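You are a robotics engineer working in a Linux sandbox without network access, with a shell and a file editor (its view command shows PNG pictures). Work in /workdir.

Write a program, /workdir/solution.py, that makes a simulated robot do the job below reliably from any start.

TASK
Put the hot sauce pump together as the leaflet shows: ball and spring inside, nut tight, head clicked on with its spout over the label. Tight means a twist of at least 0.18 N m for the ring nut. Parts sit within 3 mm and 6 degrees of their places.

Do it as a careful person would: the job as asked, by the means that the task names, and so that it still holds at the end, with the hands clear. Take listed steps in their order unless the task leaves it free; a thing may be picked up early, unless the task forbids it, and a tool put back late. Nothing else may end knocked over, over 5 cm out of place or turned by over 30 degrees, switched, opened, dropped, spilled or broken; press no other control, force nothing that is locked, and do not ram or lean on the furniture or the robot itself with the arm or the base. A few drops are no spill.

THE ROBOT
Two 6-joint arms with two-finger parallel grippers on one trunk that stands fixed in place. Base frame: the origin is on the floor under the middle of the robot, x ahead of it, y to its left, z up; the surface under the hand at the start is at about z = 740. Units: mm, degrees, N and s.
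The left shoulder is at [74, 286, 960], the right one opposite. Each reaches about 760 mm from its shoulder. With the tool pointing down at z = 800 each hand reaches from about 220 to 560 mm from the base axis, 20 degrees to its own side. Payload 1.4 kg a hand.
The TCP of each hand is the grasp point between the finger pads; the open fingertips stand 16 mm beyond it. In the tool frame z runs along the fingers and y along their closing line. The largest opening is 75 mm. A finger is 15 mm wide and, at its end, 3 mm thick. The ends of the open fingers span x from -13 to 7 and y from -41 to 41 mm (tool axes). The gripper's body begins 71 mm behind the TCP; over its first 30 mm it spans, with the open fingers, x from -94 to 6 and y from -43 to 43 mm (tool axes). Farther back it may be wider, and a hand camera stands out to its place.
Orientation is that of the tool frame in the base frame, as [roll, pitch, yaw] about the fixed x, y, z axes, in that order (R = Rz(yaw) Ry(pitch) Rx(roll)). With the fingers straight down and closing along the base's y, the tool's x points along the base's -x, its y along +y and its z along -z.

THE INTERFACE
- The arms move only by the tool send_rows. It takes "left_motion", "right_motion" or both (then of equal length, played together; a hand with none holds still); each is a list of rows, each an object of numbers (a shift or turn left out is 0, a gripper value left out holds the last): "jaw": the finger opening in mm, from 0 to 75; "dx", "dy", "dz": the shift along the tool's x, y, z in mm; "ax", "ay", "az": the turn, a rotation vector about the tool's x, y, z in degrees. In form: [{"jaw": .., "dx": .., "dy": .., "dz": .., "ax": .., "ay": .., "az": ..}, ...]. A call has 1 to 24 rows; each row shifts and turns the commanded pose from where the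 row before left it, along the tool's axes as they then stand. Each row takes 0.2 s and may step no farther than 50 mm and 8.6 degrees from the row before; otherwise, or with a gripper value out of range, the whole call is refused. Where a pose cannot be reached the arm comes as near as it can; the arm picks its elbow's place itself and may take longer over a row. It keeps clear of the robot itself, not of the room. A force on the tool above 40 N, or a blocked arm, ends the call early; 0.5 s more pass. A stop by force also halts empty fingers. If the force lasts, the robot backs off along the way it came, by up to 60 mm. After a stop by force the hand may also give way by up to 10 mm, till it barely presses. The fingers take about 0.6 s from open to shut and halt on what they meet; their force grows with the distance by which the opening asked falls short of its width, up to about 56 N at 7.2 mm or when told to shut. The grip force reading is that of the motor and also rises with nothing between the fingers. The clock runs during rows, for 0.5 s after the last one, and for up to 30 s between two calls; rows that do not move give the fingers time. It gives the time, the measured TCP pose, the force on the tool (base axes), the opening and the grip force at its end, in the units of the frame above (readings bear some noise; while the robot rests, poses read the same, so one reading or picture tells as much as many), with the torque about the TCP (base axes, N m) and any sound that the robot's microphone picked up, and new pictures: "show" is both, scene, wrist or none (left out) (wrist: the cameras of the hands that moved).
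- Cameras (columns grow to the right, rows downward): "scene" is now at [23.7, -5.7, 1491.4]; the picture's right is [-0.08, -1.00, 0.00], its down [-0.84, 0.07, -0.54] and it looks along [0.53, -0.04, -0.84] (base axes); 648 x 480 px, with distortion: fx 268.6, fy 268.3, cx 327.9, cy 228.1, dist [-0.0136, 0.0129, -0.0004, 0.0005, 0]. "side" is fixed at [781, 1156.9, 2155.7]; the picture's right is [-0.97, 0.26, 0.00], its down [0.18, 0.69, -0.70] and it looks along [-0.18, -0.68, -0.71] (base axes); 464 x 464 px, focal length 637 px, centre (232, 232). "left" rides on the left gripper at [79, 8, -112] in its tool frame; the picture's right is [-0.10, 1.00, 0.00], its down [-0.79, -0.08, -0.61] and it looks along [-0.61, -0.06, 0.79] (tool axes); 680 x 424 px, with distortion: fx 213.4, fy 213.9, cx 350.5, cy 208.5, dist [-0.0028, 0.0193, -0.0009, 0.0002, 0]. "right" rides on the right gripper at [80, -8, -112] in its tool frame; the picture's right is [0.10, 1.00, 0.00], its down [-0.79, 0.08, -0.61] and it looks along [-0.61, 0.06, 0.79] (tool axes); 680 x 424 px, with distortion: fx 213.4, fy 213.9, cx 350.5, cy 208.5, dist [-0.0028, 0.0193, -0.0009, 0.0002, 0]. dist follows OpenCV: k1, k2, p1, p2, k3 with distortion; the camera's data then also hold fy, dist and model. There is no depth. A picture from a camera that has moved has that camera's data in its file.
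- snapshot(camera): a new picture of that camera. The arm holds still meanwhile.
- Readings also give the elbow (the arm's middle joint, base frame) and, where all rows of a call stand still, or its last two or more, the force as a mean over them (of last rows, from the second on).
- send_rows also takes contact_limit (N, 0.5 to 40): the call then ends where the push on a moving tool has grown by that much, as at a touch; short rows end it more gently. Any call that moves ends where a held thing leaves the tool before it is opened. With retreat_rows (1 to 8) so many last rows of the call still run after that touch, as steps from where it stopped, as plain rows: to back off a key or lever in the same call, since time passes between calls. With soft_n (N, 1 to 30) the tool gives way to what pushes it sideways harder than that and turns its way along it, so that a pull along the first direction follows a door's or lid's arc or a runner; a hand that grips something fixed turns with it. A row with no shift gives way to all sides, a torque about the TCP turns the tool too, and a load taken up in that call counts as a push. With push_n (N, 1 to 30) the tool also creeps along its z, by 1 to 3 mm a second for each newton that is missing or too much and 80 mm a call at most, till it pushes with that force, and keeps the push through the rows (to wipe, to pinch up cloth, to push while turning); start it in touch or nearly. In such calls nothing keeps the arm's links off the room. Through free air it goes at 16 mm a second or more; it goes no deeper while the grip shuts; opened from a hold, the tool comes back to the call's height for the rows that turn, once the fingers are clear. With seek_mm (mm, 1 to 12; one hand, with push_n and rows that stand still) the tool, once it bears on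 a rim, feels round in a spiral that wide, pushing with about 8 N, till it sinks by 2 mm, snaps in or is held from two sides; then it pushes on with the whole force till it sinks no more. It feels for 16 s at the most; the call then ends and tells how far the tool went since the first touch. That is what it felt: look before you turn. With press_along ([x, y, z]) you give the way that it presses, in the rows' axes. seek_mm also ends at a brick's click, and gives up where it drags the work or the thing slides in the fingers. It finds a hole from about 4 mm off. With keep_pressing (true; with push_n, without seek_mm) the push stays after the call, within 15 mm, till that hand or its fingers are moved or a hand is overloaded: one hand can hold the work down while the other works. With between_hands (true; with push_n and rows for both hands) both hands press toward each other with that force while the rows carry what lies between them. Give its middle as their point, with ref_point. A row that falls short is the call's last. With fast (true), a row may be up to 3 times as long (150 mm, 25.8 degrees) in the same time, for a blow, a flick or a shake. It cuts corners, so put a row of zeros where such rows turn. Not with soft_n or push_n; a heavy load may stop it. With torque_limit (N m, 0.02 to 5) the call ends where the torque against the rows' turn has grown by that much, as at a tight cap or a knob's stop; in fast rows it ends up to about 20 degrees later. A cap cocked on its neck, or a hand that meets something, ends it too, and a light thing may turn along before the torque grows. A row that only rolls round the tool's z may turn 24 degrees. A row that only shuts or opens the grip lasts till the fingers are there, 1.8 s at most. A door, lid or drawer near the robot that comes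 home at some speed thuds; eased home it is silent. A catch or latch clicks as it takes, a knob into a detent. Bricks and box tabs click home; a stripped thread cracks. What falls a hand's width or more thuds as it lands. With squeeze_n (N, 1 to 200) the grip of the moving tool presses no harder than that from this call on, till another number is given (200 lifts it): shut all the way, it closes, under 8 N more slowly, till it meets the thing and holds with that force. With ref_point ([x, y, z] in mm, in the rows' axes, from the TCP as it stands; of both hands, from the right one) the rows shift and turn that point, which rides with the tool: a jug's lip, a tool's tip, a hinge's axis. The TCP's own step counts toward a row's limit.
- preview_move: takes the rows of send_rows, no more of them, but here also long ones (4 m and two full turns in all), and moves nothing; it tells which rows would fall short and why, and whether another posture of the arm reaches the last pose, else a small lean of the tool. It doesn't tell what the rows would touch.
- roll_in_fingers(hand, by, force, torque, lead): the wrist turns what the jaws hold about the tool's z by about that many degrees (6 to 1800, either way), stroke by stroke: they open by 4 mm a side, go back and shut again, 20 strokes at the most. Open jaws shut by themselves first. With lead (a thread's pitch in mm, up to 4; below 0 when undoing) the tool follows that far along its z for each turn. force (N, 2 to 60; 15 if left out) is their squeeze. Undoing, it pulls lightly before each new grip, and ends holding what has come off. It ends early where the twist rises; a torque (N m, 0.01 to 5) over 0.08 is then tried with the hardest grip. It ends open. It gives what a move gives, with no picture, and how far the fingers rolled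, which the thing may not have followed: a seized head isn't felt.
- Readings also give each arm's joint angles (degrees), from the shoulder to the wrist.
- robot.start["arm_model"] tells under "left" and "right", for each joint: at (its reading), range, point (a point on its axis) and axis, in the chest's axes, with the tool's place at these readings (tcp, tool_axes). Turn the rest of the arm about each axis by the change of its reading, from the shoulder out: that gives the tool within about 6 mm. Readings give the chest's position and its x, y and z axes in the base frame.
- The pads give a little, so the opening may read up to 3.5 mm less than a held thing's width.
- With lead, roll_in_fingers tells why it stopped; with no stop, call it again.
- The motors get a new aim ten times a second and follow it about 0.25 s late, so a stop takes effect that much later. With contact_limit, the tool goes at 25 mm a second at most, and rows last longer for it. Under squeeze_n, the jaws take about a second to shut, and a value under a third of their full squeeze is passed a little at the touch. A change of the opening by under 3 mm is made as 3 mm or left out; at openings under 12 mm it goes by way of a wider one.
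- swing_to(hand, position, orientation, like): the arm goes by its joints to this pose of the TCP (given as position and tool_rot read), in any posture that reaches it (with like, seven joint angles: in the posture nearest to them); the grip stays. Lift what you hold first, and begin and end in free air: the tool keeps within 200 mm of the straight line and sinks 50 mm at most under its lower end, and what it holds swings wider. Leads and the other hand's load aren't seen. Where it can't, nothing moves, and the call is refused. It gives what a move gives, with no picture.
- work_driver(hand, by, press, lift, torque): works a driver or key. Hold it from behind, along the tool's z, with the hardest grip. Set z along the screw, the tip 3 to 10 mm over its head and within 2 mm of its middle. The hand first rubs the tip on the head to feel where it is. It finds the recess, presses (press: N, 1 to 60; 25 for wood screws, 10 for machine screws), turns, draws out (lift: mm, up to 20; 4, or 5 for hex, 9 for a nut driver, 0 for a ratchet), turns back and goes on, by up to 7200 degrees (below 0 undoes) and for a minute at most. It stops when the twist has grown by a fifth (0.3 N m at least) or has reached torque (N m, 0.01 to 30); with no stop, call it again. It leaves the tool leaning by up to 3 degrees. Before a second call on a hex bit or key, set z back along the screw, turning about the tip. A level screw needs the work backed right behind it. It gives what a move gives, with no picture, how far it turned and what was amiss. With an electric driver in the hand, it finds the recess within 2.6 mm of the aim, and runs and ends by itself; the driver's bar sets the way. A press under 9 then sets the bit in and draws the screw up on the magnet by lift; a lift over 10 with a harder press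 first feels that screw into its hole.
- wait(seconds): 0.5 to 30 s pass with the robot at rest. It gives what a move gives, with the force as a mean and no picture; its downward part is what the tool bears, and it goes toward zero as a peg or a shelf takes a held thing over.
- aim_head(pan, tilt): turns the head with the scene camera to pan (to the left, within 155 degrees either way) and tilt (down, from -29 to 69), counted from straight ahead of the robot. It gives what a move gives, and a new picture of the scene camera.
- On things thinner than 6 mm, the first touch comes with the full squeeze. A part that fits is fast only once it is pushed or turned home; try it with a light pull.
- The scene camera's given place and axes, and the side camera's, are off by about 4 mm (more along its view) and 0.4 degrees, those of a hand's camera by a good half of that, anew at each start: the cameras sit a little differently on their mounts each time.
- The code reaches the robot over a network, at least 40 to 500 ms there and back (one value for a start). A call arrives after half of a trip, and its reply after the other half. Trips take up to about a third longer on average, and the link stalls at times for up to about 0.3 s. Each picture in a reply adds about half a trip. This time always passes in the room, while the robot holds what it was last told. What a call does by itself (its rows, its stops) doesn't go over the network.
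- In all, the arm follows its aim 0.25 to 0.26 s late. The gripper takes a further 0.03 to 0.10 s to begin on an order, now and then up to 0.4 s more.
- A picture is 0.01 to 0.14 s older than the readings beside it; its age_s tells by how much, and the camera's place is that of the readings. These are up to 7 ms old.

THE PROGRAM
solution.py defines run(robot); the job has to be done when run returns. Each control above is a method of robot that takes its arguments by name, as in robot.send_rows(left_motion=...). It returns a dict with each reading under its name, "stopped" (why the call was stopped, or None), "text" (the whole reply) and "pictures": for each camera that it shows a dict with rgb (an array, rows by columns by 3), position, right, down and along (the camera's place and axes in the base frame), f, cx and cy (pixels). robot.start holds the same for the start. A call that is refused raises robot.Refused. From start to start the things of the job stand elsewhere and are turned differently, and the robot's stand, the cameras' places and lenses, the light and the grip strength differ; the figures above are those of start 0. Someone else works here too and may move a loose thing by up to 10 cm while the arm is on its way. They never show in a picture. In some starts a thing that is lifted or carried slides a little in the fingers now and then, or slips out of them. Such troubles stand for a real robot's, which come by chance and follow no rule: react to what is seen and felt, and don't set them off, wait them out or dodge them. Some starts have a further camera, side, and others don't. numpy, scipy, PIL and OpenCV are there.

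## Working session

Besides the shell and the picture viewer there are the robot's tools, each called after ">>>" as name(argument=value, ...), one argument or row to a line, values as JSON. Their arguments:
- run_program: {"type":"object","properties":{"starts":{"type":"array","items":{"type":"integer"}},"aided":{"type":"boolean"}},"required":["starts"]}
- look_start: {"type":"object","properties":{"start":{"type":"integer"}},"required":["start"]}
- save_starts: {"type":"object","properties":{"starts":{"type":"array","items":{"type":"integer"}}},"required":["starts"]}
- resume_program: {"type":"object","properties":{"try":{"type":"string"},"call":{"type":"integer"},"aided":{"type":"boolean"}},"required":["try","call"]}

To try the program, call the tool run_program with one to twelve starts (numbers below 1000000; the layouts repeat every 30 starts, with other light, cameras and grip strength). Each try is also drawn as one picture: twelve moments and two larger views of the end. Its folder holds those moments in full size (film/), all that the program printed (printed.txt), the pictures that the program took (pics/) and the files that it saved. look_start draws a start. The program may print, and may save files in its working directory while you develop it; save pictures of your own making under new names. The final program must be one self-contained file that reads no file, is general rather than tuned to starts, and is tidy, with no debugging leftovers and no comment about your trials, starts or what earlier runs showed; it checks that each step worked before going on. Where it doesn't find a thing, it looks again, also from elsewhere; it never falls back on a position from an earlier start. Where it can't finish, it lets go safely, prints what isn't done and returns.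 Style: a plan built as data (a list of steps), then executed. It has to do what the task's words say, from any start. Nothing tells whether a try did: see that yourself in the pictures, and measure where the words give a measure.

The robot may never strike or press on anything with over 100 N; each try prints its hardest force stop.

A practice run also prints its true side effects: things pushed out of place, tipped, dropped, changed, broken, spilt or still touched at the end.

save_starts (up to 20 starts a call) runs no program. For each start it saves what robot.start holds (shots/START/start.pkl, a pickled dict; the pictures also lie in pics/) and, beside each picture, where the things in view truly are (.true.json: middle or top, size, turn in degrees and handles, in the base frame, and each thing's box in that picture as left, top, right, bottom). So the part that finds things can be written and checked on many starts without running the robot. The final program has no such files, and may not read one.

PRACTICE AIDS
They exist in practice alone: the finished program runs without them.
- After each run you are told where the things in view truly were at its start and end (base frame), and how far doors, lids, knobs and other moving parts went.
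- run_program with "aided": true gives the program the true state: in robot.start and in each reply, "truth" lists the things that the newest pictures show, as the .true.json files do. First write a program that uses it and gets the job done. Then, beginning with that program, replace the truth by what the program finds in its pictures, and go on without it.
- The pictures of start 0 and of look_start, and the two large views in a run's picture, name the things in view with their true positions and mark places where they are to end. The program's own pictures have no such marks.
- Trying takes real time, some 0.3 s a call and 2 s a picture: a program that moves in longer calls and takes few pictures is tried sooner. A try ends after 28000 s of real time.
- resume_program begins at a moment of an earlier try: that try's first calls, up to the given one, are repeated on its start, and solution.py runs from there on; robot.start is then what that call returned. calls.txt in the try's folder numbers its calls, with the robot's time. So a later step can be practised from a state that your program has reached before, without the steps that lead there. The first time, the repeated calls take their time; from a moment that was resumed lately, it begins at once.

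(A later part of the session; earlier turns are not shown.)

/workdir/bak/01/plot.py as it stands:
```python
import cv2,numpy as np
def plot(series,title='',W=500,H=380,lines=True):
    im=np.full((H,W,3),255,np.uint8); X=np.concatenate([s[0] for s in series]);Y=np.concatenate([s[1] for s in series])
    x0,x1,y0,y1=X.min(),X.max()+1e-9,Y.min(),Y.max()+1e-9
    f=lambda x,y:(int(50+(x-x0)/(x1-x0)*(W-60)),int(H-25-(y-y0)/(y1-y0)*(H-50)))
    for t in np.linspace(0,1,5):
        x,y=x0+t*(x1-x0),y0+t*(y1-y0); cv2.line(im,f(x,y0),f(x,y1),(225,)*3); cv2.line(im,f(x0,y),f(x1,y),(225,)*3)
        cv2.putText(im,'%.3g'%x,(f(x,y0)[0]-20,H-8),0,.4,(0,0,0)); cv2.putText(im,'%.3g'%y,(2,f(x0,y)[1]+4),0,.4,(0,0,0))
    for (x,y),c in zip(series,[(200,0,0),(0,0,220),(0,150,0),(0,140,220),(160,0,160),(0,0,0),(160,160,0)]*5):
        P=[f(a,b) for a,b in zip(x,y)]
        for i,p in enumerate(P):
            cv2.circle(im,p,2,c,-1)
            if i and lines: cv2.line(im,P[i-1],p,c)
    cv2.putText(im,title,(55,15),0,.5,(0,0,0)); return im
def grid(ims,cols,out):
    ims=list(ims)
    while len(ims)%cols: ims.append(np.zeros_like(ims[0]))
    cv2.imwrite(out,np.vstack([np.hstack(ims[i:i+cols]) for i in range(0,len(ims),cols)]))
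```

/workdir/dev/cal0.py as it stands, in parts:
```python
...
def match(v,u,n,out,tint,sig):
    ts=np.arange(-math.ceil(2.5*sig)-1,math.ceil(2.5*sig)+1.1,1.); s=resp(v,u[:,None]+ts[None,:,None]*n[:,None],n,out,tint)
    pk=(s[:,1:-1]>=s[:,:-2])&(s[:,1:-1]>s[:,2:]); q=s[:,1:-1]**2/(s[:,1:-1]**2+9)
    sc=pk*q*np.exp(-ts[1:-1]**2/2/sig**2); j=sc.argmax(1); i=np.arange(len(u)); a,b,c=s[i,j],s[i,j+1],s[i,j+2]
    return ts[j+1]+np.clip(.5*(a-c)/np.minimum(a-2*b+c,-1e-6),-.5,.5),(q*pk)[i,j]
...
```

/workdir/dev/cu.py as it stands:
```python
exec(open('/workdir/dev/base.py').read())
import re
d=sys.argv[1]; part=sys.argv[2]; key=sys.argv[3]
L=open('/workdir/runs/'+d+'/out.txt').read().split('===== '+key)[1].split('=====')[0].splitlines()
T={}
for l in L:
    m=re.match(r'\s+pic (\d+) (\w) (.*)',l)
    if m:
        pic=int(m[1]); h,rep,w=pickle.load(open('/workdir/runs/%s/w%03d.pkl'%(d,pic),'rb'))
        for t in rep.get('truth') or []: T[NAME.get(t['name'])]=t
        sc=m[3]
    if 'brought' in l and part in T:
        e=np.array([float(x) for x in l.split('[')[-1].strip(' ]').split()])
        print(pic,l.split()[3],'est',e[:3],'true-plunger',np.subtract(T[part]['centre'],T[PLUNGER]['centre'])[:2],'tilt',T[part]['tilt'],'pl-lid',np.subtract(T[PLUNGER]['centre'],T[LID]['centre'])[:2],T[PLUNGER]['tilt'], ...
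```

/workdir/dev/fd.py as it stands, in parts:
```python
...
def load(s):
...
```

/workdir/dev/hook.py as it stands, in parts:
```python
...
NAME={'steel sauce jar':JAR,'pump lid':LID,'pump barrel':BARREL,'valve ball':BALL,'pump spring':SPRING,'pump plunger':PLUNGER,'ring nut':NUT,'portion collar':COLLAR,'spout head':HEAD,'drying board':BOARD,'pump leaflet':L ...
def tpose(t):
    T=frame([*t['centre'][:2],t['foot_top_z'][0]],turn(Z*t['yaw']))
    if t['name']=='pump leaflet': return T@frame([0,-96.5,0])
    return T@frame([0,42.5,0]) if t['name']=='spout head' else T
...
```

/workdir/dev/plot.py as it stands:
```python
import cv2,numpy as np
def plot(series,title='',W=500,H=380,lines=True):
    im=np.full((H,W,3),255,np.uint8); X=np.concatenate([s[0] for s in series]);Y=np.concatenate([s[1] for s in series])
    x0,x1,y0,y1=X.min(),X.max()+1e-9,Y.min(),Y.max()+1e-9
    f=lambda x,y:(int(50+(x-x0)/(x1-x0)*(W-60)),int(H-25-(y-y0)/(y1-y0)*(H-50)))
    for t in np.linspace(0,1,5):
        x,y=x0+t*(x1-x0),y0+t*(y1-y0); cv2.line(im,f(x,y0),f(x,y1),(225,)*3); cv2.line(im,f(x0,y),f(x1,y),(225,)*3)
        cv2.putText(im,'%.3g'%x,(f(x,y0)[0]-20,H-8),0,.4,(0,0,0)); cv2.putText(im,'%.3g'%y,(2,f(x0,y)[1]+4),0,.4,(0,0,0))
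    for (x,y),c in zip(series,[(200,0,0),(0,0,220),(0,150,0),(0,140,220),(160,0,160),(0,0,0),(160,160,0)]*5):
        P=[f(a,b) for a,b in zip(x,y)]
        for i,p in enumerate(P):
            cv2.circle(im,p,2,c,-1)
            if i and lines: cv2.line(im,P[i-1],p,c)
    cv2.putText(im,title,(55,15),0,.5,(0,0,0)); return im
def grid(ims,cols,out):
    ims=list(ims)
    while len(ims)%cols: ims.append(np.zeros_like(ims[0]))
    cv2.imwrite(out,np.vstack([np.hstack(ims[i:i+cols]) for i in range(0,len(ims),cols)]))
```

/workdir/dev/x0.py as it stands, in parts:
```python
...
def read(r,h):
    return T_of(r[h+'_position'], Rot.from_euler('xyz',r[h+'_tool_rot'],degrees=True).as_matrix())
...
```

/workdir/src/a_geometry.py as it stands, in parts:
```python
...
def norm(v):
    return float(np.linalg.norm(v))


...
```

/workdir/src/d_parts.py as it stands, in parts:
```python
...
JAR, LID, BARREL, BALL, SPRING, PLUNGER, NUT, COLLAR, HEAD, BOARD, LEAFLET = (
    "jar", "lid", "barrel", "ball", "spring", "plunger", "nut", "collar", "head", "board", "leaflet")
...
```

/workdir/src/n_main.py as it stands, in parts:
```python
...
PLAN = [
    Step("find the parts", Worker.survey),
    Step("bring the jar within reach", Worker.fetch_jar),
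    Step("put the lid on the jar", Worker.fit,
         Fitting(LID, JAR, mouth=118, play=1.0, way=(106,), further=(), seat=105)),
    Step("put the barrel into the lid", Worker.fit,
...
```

View /workdir/v/a.png

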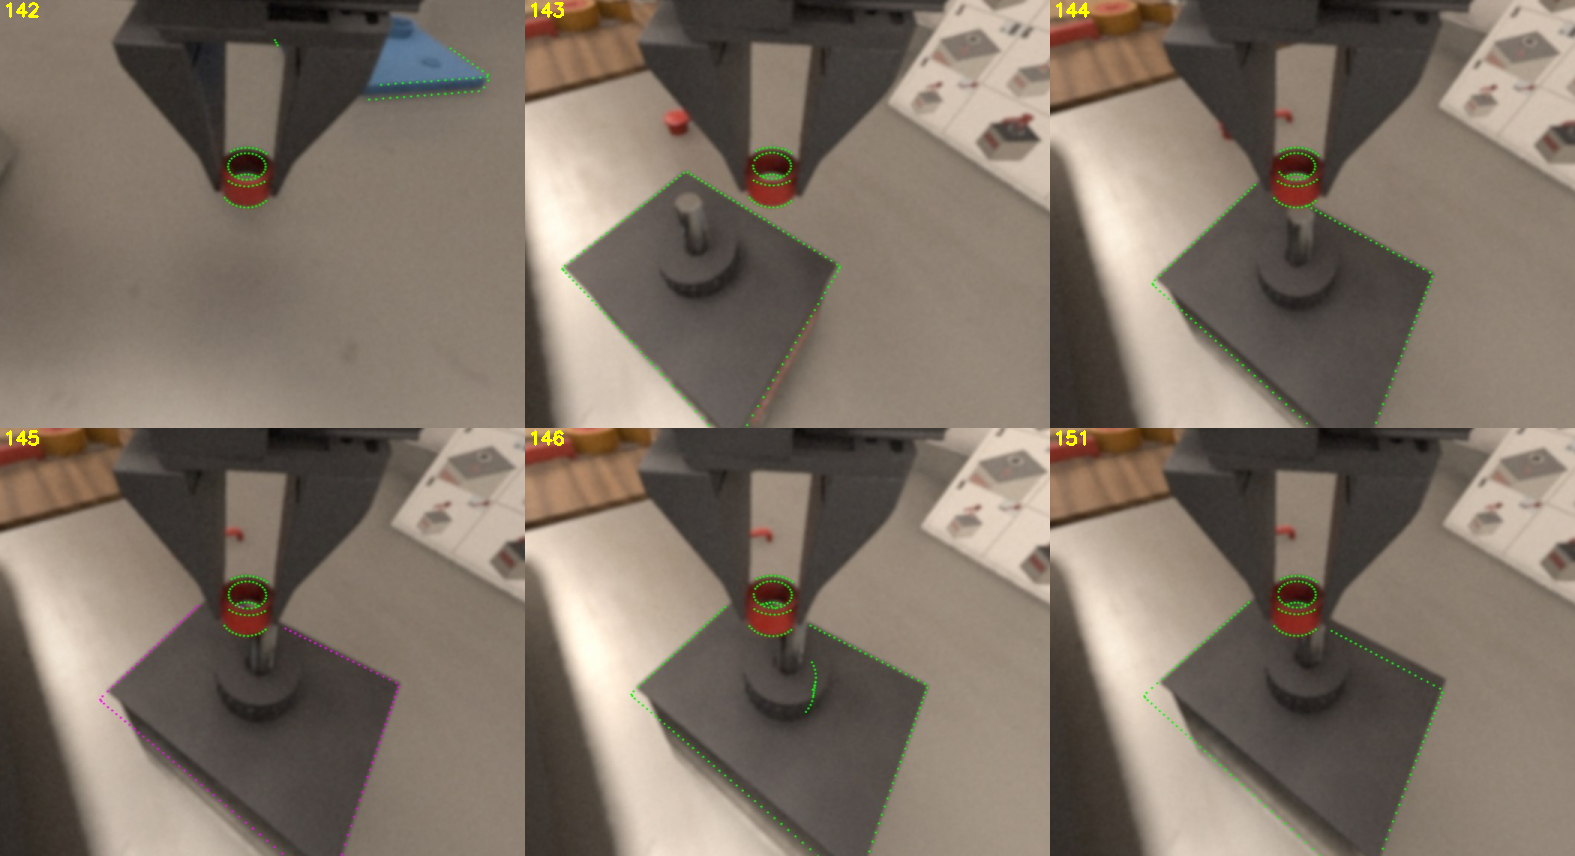

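```bash
cd /workdir && cat src/e_view.py; sed -n 1,260p src/b_solids.py
```

```text
# --------------------------------------------------------------------------- fitting shapes to pictures

EDGE_NOISE = 0.45       # px
OUTLINE_BIAS = 0.25     # px by which blur may swell or shrink a whole outline
WIRY_BIAS = 2.0         # the same for an outline of texture
FARFETCHED = 6.0        # standard deviations from the expected pose beyond which a fit is not believed


def sampled(image, pixels):
    """The image's values at any array of pixel places."""
    places = np.asarray(pixels, np.float32).reshape(-1, 2)
    rows = np.zeros((len(places) // 512 + 1, 512, 2), np.float32)
    rows.reshape(-1, 2)[:len(places)] = places
    values = cv2.remap(image, rows, None, cv2.INTER_LINEAR).reshape((-1,) + image.shape[2:])
    return values[:len(places)].reshape(np.shape(pixels)[:-1] + image.shape[2:])


def step_up(value, threshold, softness):
    return np.clip(0.5 + (value - threshold) / (2 * softness), 0, 1)


def disc(size):
    return cv2.getStructuringElement(cv2.MORPH_ELLIPSE, (size, size))


class View:
    """One picture of a hand's camera. Points are given in the camera's frame."""

    def __init__(self, picture):
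        self.focal = np.array([picture["f"], picture.get("fy", picture["f"])], float)
        self.centre = np.array([picture["cx"], picture["cy"]], float)
        self.lens = np.array(picture.get("dist", np.zeros(5)), float)
        self.colour = cv2.GaussianBlur(picture["rgb"].astype(np.float32), (0, 0), 0.7)
        self.slope = np.dstack([cv2.Sobel(self.colour, -1, *order, ksize=1) / 2 for order in ((1, 0), (0, 1))])
        self.busy = np.sqrt(2 * (self.slope ** 2).mean(2))
        self.knee = max(2.2, 2.5 * float(np.median(self.busy)))
        self.free = np.ones(self.busy.shape, np.uint8)

    def texture(self, contrast):
        """Near 1 in and between edges of this contrast that lie close together, near 0 on smooth or blue surfaces."""
        not_blue = cv2.dilate(step_up(self.colour[..., 0] / (self.colour[..., 2] + 1), 0.78, 0.08), np.ones((3, 3)))
        edgy = not_blue * self.busy ** 2 / (self.busy ** 2 + (contrast * self.knee) ** 2)
        closed = cv2.morphologyEx(edgy, cv2.MORPH_CLOSE, disc(7))
        return cv2.GaussianBlur(closed, (0, 0), 0.8)

    @cached_property
    def wiry(self):
        return self.texture(2.5)

    def pixels(self, points):
        p = points[..., :2] / np.maximum(points[..., 2:], 1.0)
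        x, y = p[..., :1], p[..., 1:]
        k1, k2, p1, p2, k3 = self.lens
        r = np.minimum(x * x + y * y, 5.0)
        skew = np.concatenate([2 * p1 * x * y + p2 * (r + 2 * x * x), p1 * (r + 2 * y * y) + 2 * p2 * x * y], -1)
        return (p * (1 + r * (k1 + r * (k2 + r * k3))) + skew) * self.focal + self.centre

    def cover(self, hulls):
        """Leave out the parts of the picture that show these convex pieces."""
        for hull in hulls:
            cv2.fillConvexPoly(self.free, cv2.convexHull(np.round(self.pixels(hull)).astype(np.int32)), 0)
        self.free = cv2.erode(self.free, np.ones((5, 5), np.uint8))

    def shows(self, points):
        pixels = np.round(self.pixels(points)).astype(int)
        inside = (points[..., 2] > 20) & (pixels >= 4).all(-1) & (pixels < np.array(self.free.shape[::-1]) - 4).all(-1)
        inside &= np.linalg.norm(points[..., :2], axis=-1) < 2 * points[..., 2]
        pixels[~inside] = 0
        return inside & (self.free[pixels[..., 1], pixels[..., 0]] > 0)

    def strength(self, pixels, normals, outline, tint):
        """How much of an edge lies across each normal, at each of the places given for it (edge, place, 2)."""
        if tint is WIRY:
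            inner, outer = (sampled(self.wiry, pixels + beyond * normals) for beyond in (0.3, 2.3))
            return 8 * self.knee * np.maximum(inner - outer, 0)
        dx, dy = sampled(self.slope[..., :3], pixels), sampled(self.slope[..., 3:], pixels)
        nx, ny = normals[..., :1], normals[..., 1:]
        across, along = dx * nx + dy * ny, dy * nx - dx * ny
        value = np.sqrt((across ** 2).mean(-1)) - 0.7 * np.sqrt((along ** 2).mean(-1))
        return np.where(outline & (across @ np.array(tint, np.float32) > 0), 0, np.maximum(value, 0))


@dataclass
class Edges:
    """A shape's edge points that a view should show."""
    points: np.ndarray
    pixels: np.ndarray
    normals: np.ndarray
    outline: np.ndarray
    share: float


def edges_in(view, shape, pose, blockers=(), spacing=2.5):
    eye = inverse(pose)[:3, 3]
    points, tangents, outward, outline = shape.edges(eye, max(1.0, spacing * norm(eye) / view.focal[0]))
    facing = shape.depth(eye, points + 0.15 * outward + 0.3 * unit(eye - points)) < 0.05
    points, tangents, outward, outline = points[facing], tangents[facing], outward[facing], outline[facing]
    outline = outline > (shape.depth(eye, eye + 3 * (points + 0.7 * outward - eye)) > 0.05)
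    if shape.tint is WIRY:
        points, tangents, outward, outline = points[outline], tangents[outline], outward[outline], outline[outline]
    ahead = carry(pose, points)
    seen = view.shows(ahead)
    for other, back in blockers:
        if seen.any():
            seen[seen] = other.depth(back[:3, 3], carry(back, ahead[seen])) < 0.8
    pixels = view.pixels(ahead[seen])
    normals = unit(view.pixels(carry(pose, points[seen] + 0.1 * tangents[seen])) - pixels)[:, ::-1] * (-1, 1)
    side = ((view.pixels(carry(pose, points[seen] + 0.1 * outward[seen])) - pixels) * normals).sum(1)
    return Edges(points[seen], pixels, normals * np.sign(side)[:, None], outline[seen], seen.sum() / max(len(seen), 1))


def nearest_edges(view, edges, tint, reach):
    """For each edge point the offset along its normal to the likeliest edge in the picture, and its weight."""
    offsets = np.arange(-math.ceil(2.5 * reach) - 1, math.ceil(2.5 * reach) + 2.0)
    places = edges.pixels[:, None] + offsets[:, None] * edges.normals[:, None]
    value = view.strength(places, edges.normals[:, None], edges.outline[:, None], tint)
    inner = value[:, 1:-1]
    weight = ((inner >= value[:, :-2]) & (inner > value[:, 2:])) * inner ** 2 / (inner ** 2 + view.knee ** 2)
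    i, j = np.arange(len(value)), (weight * np.exp(-0.5 * (offsets[1:-1] / reach) ** 2)).argmax(1)
    a, b, c = value[i, j], value[i, j + 1], value[i, j + 2]
    return offsets[j + 1] + np.clip(0.5 * (a - c) / np.minimum(a - 2 * b + c, -1e-6), -0.5, 0.5), weight[i, j]


def pixel_rates(view, edges, pose):
    """How far each edge point moves along its normal as the pose is nudged."""
    ahead = carry(pose, edges.points)
    lateral = edges.normals * view.focal / ahead[:, 2:]
    rates = np.c_[lateral, -(lateral * ahead[:, :2]).sum(1) / ahead[:, 2]]
    return np.c_[rates, np.radians(np.cross(ahead - pose[:3, 3], rates))]


@dataclass
class Fit:
    """A shape fitted to a view. For a step s from the expected pose, its misfit is s.weight.s - 2 pull.s."""
    pose: np.ndarray
    score: float = 0.0
    weight: np.ndarray = None
    pull: np.ndarray = None
    edges: Edges = None
    surprise: float = 0.0       # standard deviations from the expected pose


def fit_from(view, shape, pose, expected, spread, blockers, reaches):
    prior = np.zeros((7, 7))
    prior[:6, :6], prior[6, 6] = np.linalg.inv(spread), (WIRY_BIAS if shape.tint is WIRY else OUTLINE_BIAS) ** -2
    bias = 0.0
    for reach in reaches:
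        edges = edges_in(view, shape, pose, blockers)
        if len(edges.points) < 6:
            return Fit(pose)
        offsets, strength = nearest_edges(view, edges, shape.tint, reach)
        rates, step = np.c_[pixel_rates(view, edges, pose), edges.outline], np.r_[np.zeros(6), bias]
        so_far = np.r_[gap(pose, expected), 0.0]
        for _ in range(3):
            weights = strength / (1 + ((rates @ step - offsets) / (0.6 * reach)) ** 2) / EDGE_NOISE ** 2
            weight, pull = rates.T @ (rates * weights[:, None]), rates.T @ (weights * offsets)
            step = np.linalg.solve(weight + prior, pull - prior @ so_far)
        pose, bias = nudged(pose, step[:6]), step[6]
    surprise = math.sqrt(gap(pose, expected) @ prior[:6, :6] @ gap(pose, expected))
    if surprise > FARFETCHED:
        return Fit(expected, edges=edges)
    score = float(np.mean(strength * np.exp(-0.5 * ((rates @ step - offsets) / (0.9 if shape.tint is WIRY else 0.6)) ** 2)))
    pull = pull + weight @ so_far
    through_bias = weight[:6, 6] / (weight[6, 6] + prior[6, 6])
    weight, pull = weight[:6, :6] - np.outer(through_bias, weight[6, :6]), pull[:6] - through_bias * pull[6]
    return Fit(pose, score, weight, pull, edges, surprise)


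def likely_shifts(view, shape, pose, spread, blockers):
    """The likeliest nudges of the pose, within its spread, that slide the shape's image onto edges."""
    edges = edges_in(view, shape, pose, blockers, 4.0)
    if len(edges.points) < 5:
        return []
    middle = carry(pose, edges.points).mean(0)
    rates = pixel_rates(view, Edges(np.tile(edges.points.mean(0), (2, 1)), None, np.eye(2), None, 1), pose)
    scatter = rates @ spread @ rates.T + 0.3 * np.eye(2)
    reach = np.minimum(3.2 * np.sqrt(np.diag(scatter)), 45.0)
    if reach.max() < 3.5:
        return [np.zeros(6)]
    stride = 1.0 if reach.max() < 15 or middle[2] > 12 * np.ptp(edges.points, axis=0).max() else 1.5
    grid = np.stack(np.meshgrid(*[stride * np.arange(-int(r / stride), int(r / stride) + 1) for r in reach]), -1)
    pick = slice(None, None, len(edges.points) // 90 + 1)
    value = view.strength(edges.pixels[pick, None, None] + grid, edges.normals[pick, None, None],
                          edges.outline[pick, None, None], shape.tint)
    value = cv2.GaussianBlur((value / (value + 1.5 * view.knee)).mean(0), (0, 0), 0.9)
    value *= np.exp(-0.02 * np.einsum("...i,ij,...j", grid, np.linalg.inv(scatter), grid))
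    peaks = np.argwhere(value == ndimage.maximum_filter(value, 5))
    peaks = sorted(map(tuple, peaks), key=lambda p: -value[p])[:3]
    return [spread @ rates.T @ np.linalg.solve(scatter, grid[p]) for p in peaks if value[p] >= 0.6 * value[peaks[0]]]


def fit_shape(view, shape, expected, spread, blockers=()):
    """The best fit of a shape whose pose is expected with this covariance."""
    edges = edges_in(view, shape, expected, blockers, 6.0)
    if len(edges.points) < 4:
        return Fit(expected)
    rates = pixel_rates(view, edges, expected)
    doubt = math.sqrt(np.einsum("ij,jk,ik->i", rates, spread, rates).max())
    widest = min(doubt, 0.08 * np.ptp(edges.pixels, axis=0).max())
    reaches = [r for r in (6, 4, 3, 2) if r < 1.5 * widest] + [1.4, 1, 1]
    fits = [fit_from(view, shape, nudged(expected, step), expected, spread, blockers, reaches)
            for step in likely_shifts(view, shape, expected, spread, blockers)]
    return max(fits + [Fit(expected, edges=edges)], key=lambda fit: fit.score)


# --------------------------------------------------------------------------- solids and their edges
# edges(eye) gives points, tangents, outward directions and whether each point lies on the outline
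# (1: unless the thing itself lies behind it, 2: always);
# depth(eye, ends) gives how far each sight line from the eye to an end runs through the solid;
# distance(points) gives how far each point lies outside it.


def span_between(origin, step, low, high):
    step = np.where(np.abs(step) < 1e-9, 1e-9, step)
    a, b = (low - origin) / step, (high - origin) / step
    return np.minimum(a, b), np.maximum(a, b)


def span_within(origin, step, radius):
    a = np.einsum("ij,ij->i", step, step) + 1e-12
    b = step @ origin
    root = np.sqrt(np.maximum(b * b - a * (origin @ origin - radius ** 2), 0))
    return (-b - root) / a, (-b + root) / a


def overlap(*spans):
    low, high = 0.0, 1.0
    for a, b in spans:
        low, high = np.maximum(low, a), np.minimum(high, b)
    return np.maximum(high - low, 0)


def outside_of(*excesses):
    return np.sqrt(sum(np.maximum(e, 0) ** 2 for e in excesses)) + np.minimum(np.max(excesses, axis=0), 0)


def spokes(count):
    a = (np.arange(count) + 0.5) * 2 * math.pi / count
    return np.c_[np.cos(a), np.sin(a), np.zeros(count)]


def segment(a, b, outward, outline, pitch):
    count = max(2, int(norm(b - a) / pitch))
    share = (np.arange(count)[:, None] + 0.5) / count
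    return a + share * (b - a), np.tile(unit(b - a), (count, 1)), np.tile(outward, (count, 1)), np.full(count, int(outline))


@dataclass
class Round:
    """A cylinder along z, with a bore if that is given. Rims and mouths name the ends whose outer and inner edges show."""
    radius: float
    low: float
    high: float
    bore: float = 0.0
    rims: str = "low high"
    mouths: str = ""
    at: np.ndarray = None

    def edges(self, eye, pitch):
        found = []
        for name, z, up in (("low", self.low, -1), ("high", self.high, 1)):
            for radius, side, shown in ((self.radius, 1, self.rims), (self.bore, -1, self.mouths or self.rims)):
                if radius and name in shown:
                    out = spokes(max(12, int(2 * math.pi * radius / pitch)))
                    points = radius * out + z * Z
                    wall_seen = side * np.einsum("ij,ij->i", out, eye - points) > 0
                    face_seen = up * (eye[2] - z) > 0
                    outward = side * out if face_seen else np.tile(up * Z, (len(out), 1))
                    keep = wall_seen | face_seen
                    found.append((points[keep], np.cross(Z, out)[keep], outward[keep], (wall_seen != face_seen)[keep] + 0))
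        away = norm(eye[:2])
        if away > self.radius:
            for side in (-1, 1):
                out = toward(bearing(eye) + side * math.degrees(math.acos(self.radius / away)))
                found.append(segment(self.radius * out + self.low * Z, self.radius * out + self.high * Z, out, True, pitch))
        return found

    def depth(self, eye, ends):
        step = ends - eye
        spans = [span_between(eye[2], step[:, 2], self.low, self.high), span_within(eye[:2], step[:, :2], self.radius)]
        inside = overlap(*spans)
        if self.bore:
            inside = inside - overlap(*spans, span_within(eye[:2], step[:, :2], self.bore))
        return inside * np.linalg.norm(step, axis=1)

    def distance(self, points):
        x, y, z = np.moveaxis(points, -1, 0)
        return outside_of(np.hypot(x, y) - self.radius, np.maximum(self.low - z, z - self.high))


@dataclass
class Turned:
    """A smooth body about the z axis, of which only the outline shows. Its profile lists radius and height."""
    profile: tuple
    at: np.ndarray = None

    def edges(self, eye, pitch):
        profile, found = np.array(self.profile, float), []
        normals = unit(np.diff(profile, axis=0)[:, ::-1] * (1, -1))
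        grazing = (normals * (profile[:-1] - (0, eye[2]))).sum(1) / (normals[:, 0] * norm(eye[:2]) + 1e-9)
        limits = np.arccos(np.clip(grazing, -1, 1))

        def around(angles, pair):
            angles = np.atleast_1d(angles) + math.atan2(eye[1], eye[0])
            return np.c_[pair[0] * np.cos(angles), pair[0] * np.sin(angles), np.full(len(angles), pair[1])]

        for i, side in itertools.product(range(len(normals)), (1, -1)):
            if 0 < limits[i] < math.pi:
                ends = [around(side * limits[i], pair)[0] for pair in (profile[i], profile[i + 1], normals[i])]
                found.append(segment(*ends, True, pitch))
            if i and limits[i] != limits[i - 1] and np.linalg.det(normals[i - 1:i + 1]) > 0:
                count = math.ceil(abs(limits[i] - limits[i - 1]) * profile[i, 0] / pitch)
                angles = side * (limits[i - 1] + (limits[i] - limits[i - 1]) * (np.arange(count) + 0.5) / count)
                outward = around(angles, unit(normals[i] + normals[i - 1]))
                found.append((around(angles, profile[i]), np.cross(Z, around(angles, (1, 0))), outward, np.full(count, 1)))
        return found

    @cached_property
    def core(self):
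        return [Round(min(a[0], b[0]), a[1], b[1]) for a, b in zip(self.profile, self.profile[1:]) if b[1] > a[1]]

    def depth(self, eye, ends):
        return sum(piece.depth(eye, ends) for piece in self.core)

    def distance(self, points):
        return np.min([piece.distance(points) for piece in self.core], axis=0) - 1


@dataclass
class Block:
    """A box about the z axis."""
    half_x: float
    half_y: float
    low: float
    high: float
    creases: bool = True
    at: np.ndarray = None

    def edges(self, eye, pitch):
        low, high = np.array([-self.half_x, -self.half_y, self.low]), np.array([self.half_x, self.half_y, self.high])
        seen, found = (eye < low, eye > high), []
        for along, i, j in ((0, 1, 2), (1, 0, 2), (2, 0, 1)):
            for m, n in ((0, 0), (0, 1), (1, 0), (1, 1)):
                if seen[m][i] + 0 + seen[n][j] in ((1, 2) if self.creases else (1,)):
                    a, outward = low.copy(), np.zeros(3)
                    a[i], a[j] = (low, high)[m][i], (low, high)[n][j]
                    b = a.copy()
                    b[along] = high[along]
                    outward[i if seen[n][j] else j] = 2 * (m if seen[n][j] else n) - 1
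                    found.append(segment(a, b, outward, seen[m][i] != seen[n][j], 1.5 * pitch))
        return found

    def spans(self, eye, step, inset=0.0):
        halves = (self.half_x - inset, self.half_y - inset)
        return [span_between(eye[2], step[:, 2], self.low, self.high)] + [
            span_between(eye[i], step[:, i], -half, half) for i, half in enumerate(halves)]

    def depth(self, eye, ends):
        return overlap(*self.spans(eye, ends - eye)) * np.linalg.norm(ends - eye, axis=1)

    def across(self, points):
        return outside_of(np.abs(points[..., 0]) - self.half_x, np.abs(points[..., 1]) - self.half_y)

    def distance(self, points):
        return outside_of(self.across(points), np.maximum(self.low - points[..., 2], points[..., 2] - self.high))


@dataclass
class Pot(Block):
    """An open box with rounded corners, whose rim shows as a bright line."""
    wall: float = 3.0
    corner: float = 4.5

    def edges(self, eye, pitch):
        half, found = np.array([self.half_x, self.half_y, 0.0]), []
        for out, along in ((X, Y), (-X, Y), (Y, X), (-Y, X)):
            run = (half - self.corner - 2) * along
            for inset, z, outward, on_rim in ((0, self.high, out, True), (self.wall, self.high, -out, True),
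                                              (self.wall, self.low + 4.5, -out, False), (0.3, self.low + 0.7, out - Z, False)):
                middle = (half - inset) * out + z * Z
                found.append(segment(middle - run, middle + run, outward, 2 * on_rim, 1.5 * pitch))
        for signs in ((1, 1, 0), (1, -1, 0), (-1, 1, 0), (-1, -1, 0)):
            middle = (half - self.corner) * signs
            sides = Round(self.corner, self.low + 4, self.high - 4, rims="").edges(eye - middle, 1.5 * pitch)
            found += [(p + middle, t, o, 0 * outline) for p, t, o, outline in sides if (o[0] * signs >= 0).all()]
        return found

    def depth(self, eye, ends):
        step, cut = ends - eye, self.half_x + self.half_y - self.corner
        spans = self.spans(eye, step) + [span_between(eye @ d, step @ d, -cut, cut) for d in (X + Y, X - Y)]
        return (overlap(*spans) - overlap(*spans, *self.spans(eye, step, self.wall))) * np.linalg.norm(step, axis=1)

    def across(self, points):
        return np.abs(super().across(points) + self.wall / 2) - self.wall / 2


@dataclass
class Sphere:
    radius: float
    at: np.ndarray = None

    def edges(self, eye, pitch):
        sine = self.radius / norm(eye)
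        ring = spokes(max(12, int(2 * math.pi * self.radius / pitch))) @ swing_onto(Z, eye).T
        out = sine * unit(eye) + math.sqrt(max(1 - sine ** 2, 0)) * ring
        return [(self.radius * out, np.cross(unit(eye), ring), out, np.full(len(out), 1))]

    def depth(self, eye, ends):
        step = ends - eye
        return overlap(span_within(eye, step, self.radius)) * np.linalg.norm(step, axis=1)

    def distance(self, points):
        return np.linalg.norm(points, axis=-1) - self.radius


@dataclass
class Wires:
    """Bare edges that hide nothing: each a start, an end and an outward direction."""
    lines: list
    at: np.ndarray = None

    def edges(self, eye, pitch):
        return [segment(a, b, outward, True, pitch) for a, b, outward in self.lines]

    def depth(self, eye, ends):
        return np.zeros(len(ends))


PLAIN, DARK, BRIGHT, RED, BLUE = (0, 0, 0), (-1, -1, -1), (1, 1, 1), (1, -0.7, -0.7), (-1, 0, 0.8)
WIRY = None


@dataclass
class Shape:
    """The solids of one thing. Its tint is the way its colour differs from what is usually behind it;
    a wiry thing stands out only by its texture."""
    solids: list
    tint: tuple = PLAIN

    def edges(self, eye, pitch):
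        found = [(*np.zeros((3, 0, 3)), np.zeros(0, int))]
        for solid in self.solids:
            if solid.at is None:
                found += solid.edges(eye, pitch)
            else:
                axes = solid.at[:3, :3].T
                found += [(carry(solid.at, p), t @ axes, o @ axes, outline)
                          for p, t, o, outline in solid.edges(carry(inverse(solid.at), eye), pitch)]
        return [np.concatenate(column) for column in zip(*found)]

    def depth(self, eye, ends):
        total = np.zeros(len(ends))
        for solid in self.solids:
            if solid.at is None:
                total += solid.depth(eye, ends)
            else:
                back = inverse(solid.at)
                total += solid.depth(carry(back, eye), carry(back, ends))
        return total

    def distance(self, points):
        return np.min([solid.distance(points if solid.at is None else carry(inverse(solid.at), points))
                       for solid in self.solids], axis=0)
```

```bash
cd /workdir && cat > dev/cu2.py <<'E'
exec(open('/workdir/dev/base.py').read())
import re
for d in sorted(glob.glob('/workdir/runs/04[0-8]_*')):
    if not os.path.exists(d+'/out.txt'): continue
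    txt=open(d+'/out.txt').read(); out=[]
    for st in PLAN:
        f=st.fitting
        if not f or f.part in (LID,BALL) or '===== '+st.what not in txt: continue
        L=txt.split('===== '+st.what)[1].split('=====')[0].splitlines(); pic=None; last=None; errs=[]
        for l in L:
            m=re.match(r'\s+pic (\d+) (\w) (.*)',l)
            if m: pic=int(m[1]); sc=m[3]
            if 'brought' in l:
                hgt=float(l.split()[3])
                if hgt==f.mouth: last=(pic,np.array([float(x) for x in l.split('[')[-1].strip(' ]').split()]),sc)
                elif hgt==f.way[0] and last:
                    try: h,rep,w=pickle.load(open('%s/w%03d.pkl'%(d,last[0]),'rb'))
                    except Exception: break
                    T={NAME.get(t['name']):t for t in rep.get('truth') or []}
                    if f.part in T and LID in T:
                        p=tpose(T[f.part])[:2,3]-T[LID]['centre'][:2]
                        errs.append('%.0f'%norm(p-last[1][:2]))
                    last=None
        out.append(f.part[:3]+':'+','.join(errs))
    print(d[-12:],'  '.join(out))
E
python dev/cu2.py; df -h /workdir | tail -1
```

```text
040_start106 bar:3  spr:1  plu:1  nut:2,2  col:2,2  hea:1,1,1,2,1
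040_start109 bar:3  spr:1  plu:1  nut:1  col:1  hea:0
040_start110 bar:3  spr:1  plu:2  nut:2  col:0  hea:1
040_start111 bar:3  spr:1  plu:1  nut:0  col:2  hea:2
040_start117 bar:1  spr:2  plu:1  nut:1  col:2,2,1,2,2  hea:3,2,2,2,2,2,1,0
040_start118 bar:3  spr:1  plu:1  nut:1  col:0  hea:1
041_start106 
042_start106 
043_start112 bar:1  spr:1  plu:1  nut:1  col:1  hea:1
043_start113 bar:2  spr:1  plu:1  nut:1  col:1  hea:3
043_start114 bar:3  spr:1  plu:1  nut:1  col:1  hea:0
043_start115 bar:4  spr:1  plu:2  nut:3  col:5,5,6,5,6,4,5,5,6,6,6,7,7,8,8,7,7,8,8,8,6,7,6,7,6,7,7,7,7,7,7,7,7,7,8,6,7,6,6,7,10,10,9,10,11,9,10,9,10,11
043_start136 bar:3  spr:0  plu:1  nut:1  col:1  hea:2
043_start147 bar:3  spr:1  plu:1  nut:1  col:1  hea:1
044_start125 bar:3  spr:2  plu:1,2,1  nut:1  col:1  hea:1
044_start126 bar:3  spr:2  plu:2  nut:0  col:1  hea:2
044_start133 bar:2  spr:0  plu:1  nut:4,3  col:1  hea:0,0
044_start135 bar:3  spr:1  plu:2  nut:1  col:1  hea:2
044_start138 bar:1  spr:0  plu:1  nut:2  col:1  hea:1
044_start145 bar:4  spr:3  plu:2  nut:2  col:1  hea:0
045_start133 
046_start150 bar:2  spr:2  plu:1  nut:2  col:1  hea:1
046_start151 bar:2  spr:1  plu:1  nut:2  col:0  hea:0
046_start152 bar:4  spr:1  plu:0  nut:1  col:1  hea:1
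046_start157 bar:1
046_start160 bar:2  spr:2  plu:2  nut:1  col:2  hea:2
046_start179 bar:3  spr:2  plu:2  nut:1  col:1  hea:4
047_start157 bar:2
048_start153 bar:3  spr:0  plu:1  nut:1  col:1  hea:0
048_start154 bar:2  spr:1  plu:1  nut:2  col:0  hea:1
048_start158 bar:2  spr:1  plu:1  nut:2  col:2  hea:1
048_start159 bar:4  spr:1  plu:0  nut:1  col:1  hea:4,1
048_start161 bar:3  spr:0  plu:0  nut:1  col:13,12,8,8,9,8,7,11,7,9,1  hea:1
048_start162 bar:3  spr:0  plu:2  nut:2  col:0  hea:1
/dev/vda        252G   27G   56G  33% /
```

```bash
cd /workdir && python dev/cu.py 043_start115 collar 'put the portion' 2>/dev/null | head -14 | cut -c1-170; grep -E "TRUTH|Not done" runs/043_start115/out.txt | cut -c1-200 | tail -8
```

```text
221 106 est [ 1.24 -1.2  -0.37] true-plunger [-3. -1.] tilt 1 pl-lid [-1.  2.] 4 inhand [ 1.5 -0.  18.7] lid 0.43 collar 0.65
222 86 est [-0.54 -0.3  -1.65] true-plunger [-4.  0.] tilt 1 pl-lid [-1.  2.] 4 inhand [ 1.5 -0.  18.7] lid 0.41 collar 0.63
223 73 est [ 0.89 -2.01  5.21] true-plunger [-3. -2.] tilt 1 pl-lid [0. 2.] 4 inhand [ 1.5 -0.  18.6] lid 0.41 collar 0.61
224 106 est [ 0.17 -0.46  0.11] true-plunger [-4. -2.] tilt 1 pl-lid [-1.  3.] 4 inhand [ 1.5 -0.  18.6] lid 0.40 collar 0.64
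226 106 est [ 0.14  0.56 -3.4 ] true-plunger [-4. -1.] tilt 1 pl-lid [-1.  3.] 4 inhand [ 1.4  0.  18.7] lid 0.41 collar 0.65
227 86 est [-0.45 -0.63  0.64] true-plunger [-4. -2.] tilt 1 pl-lid [-1.  3.] 4 inhand [ 1.4  0.  18.6] lid 0.44 collar 0.64
228 73 est [ 0.62 -1.23  4.88] true-plunger [-4. -2.] tilt 2 pl-lid [0. 3.] 4 inhand [ 1.4  0.  18.6] lid 0.43 collar 0.61
229 56 est [ 1.77 -1.89 20.9 ] true-plunger [-4. -2.] tilt 3 pl-lid [0. 3.] 4 inhand [ 1.4  0.  18.6] lid 0.43 collar 0.60
231 56 est [ 1.93 -2.15 20.85] true-plunger [-4. -3.] tilt 2 pl-lid [0. 3.] 5 inhand [ 1.4  0.  18.6] lid 0.45 collar 0.63
232 106 est [ 0.27 -0.5  -0.98] true-plunger [-4. -2.] tilt 1 pl-lid [-1.  3.] 4 inhand [ 1.4  0.  18.6] lid 0.41 collar 0.63
234 106 est [-0.29  0.86 -1.43] true-plunger [-4. -1.] tilt 2 pl-lid [-1.  3.] 4 inhand [ 1.4  0.  18.7] lid 0.40 collar 0.62
235 86 est [-0.05 -1.31 -0.46] true-plunger [-4. -3.] tilt 1 pl-lid [-1.  3.] 4 inhand [ 1.4  0.  18.7] lid 0.42 collar 0.64
236 86 est [-1.2   0.03 -1.88] true-plunger [-5. -1.] tilt 2 pl-lid [-1.  3.] 4 inhand [ 1.4  0.  18.6] lid 0.42 collar 0.64
237 86 est [-0.57 -0.09  0.14] true-plunger [-5. -1.] tilt 2 pl-lid [-1.  3.] 4 inhand [ 1.4  0.  18.6] lid 0.45 collar 0.62
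  TRUTH ball [307, 50] z[783, 800] yaw117.0 tilt169 | jar [309, 50] z[735, 854] yaw101.0 tilt2 cpu 3
  TRUTH spring [305, 48] z[803, 844] yaw-19.0 tilt2 | jar [309, 50] z[735, 854] yaw101.0 tilt2 cpu 7
  TRUTH plunger [305, 49] z[843, 925] yaw-165.0 tilt2 | jar [309, 50] z[735, 854] yaw101.0 tilt2 cpu 4
  TRUTH nut [306, 50] z[867, 890] yaw99.0 tilt2 | jar [309, 50] z[735, 854] yaw101.0 tilt2 | plunger [305, 50] z[843, 925] yaw-167.0 tilt2 cpu 4
  TRUTH jar [302, 50] z[735, 854] yaw96.0 tilt2 | nut [296, 48] z[863, 889] yaw83.0 tilt4 cpu 107
  TRUTH collar [286, 49] z[957, 972] yaw-119.0 tilt2 | jar [302, 50] z[735, 854] yaw96.0 tilt2 | plunger [298, 51] z[846, 930] yaw-120.0 tilt5 cpu 166
Not done: put the portion collar over the rod; click the head on; turn the spout over the label; take the hands away.
  TRUTH jar [302, 50] z[735, 854] yaw96.0 tilt2 cpu 1
```

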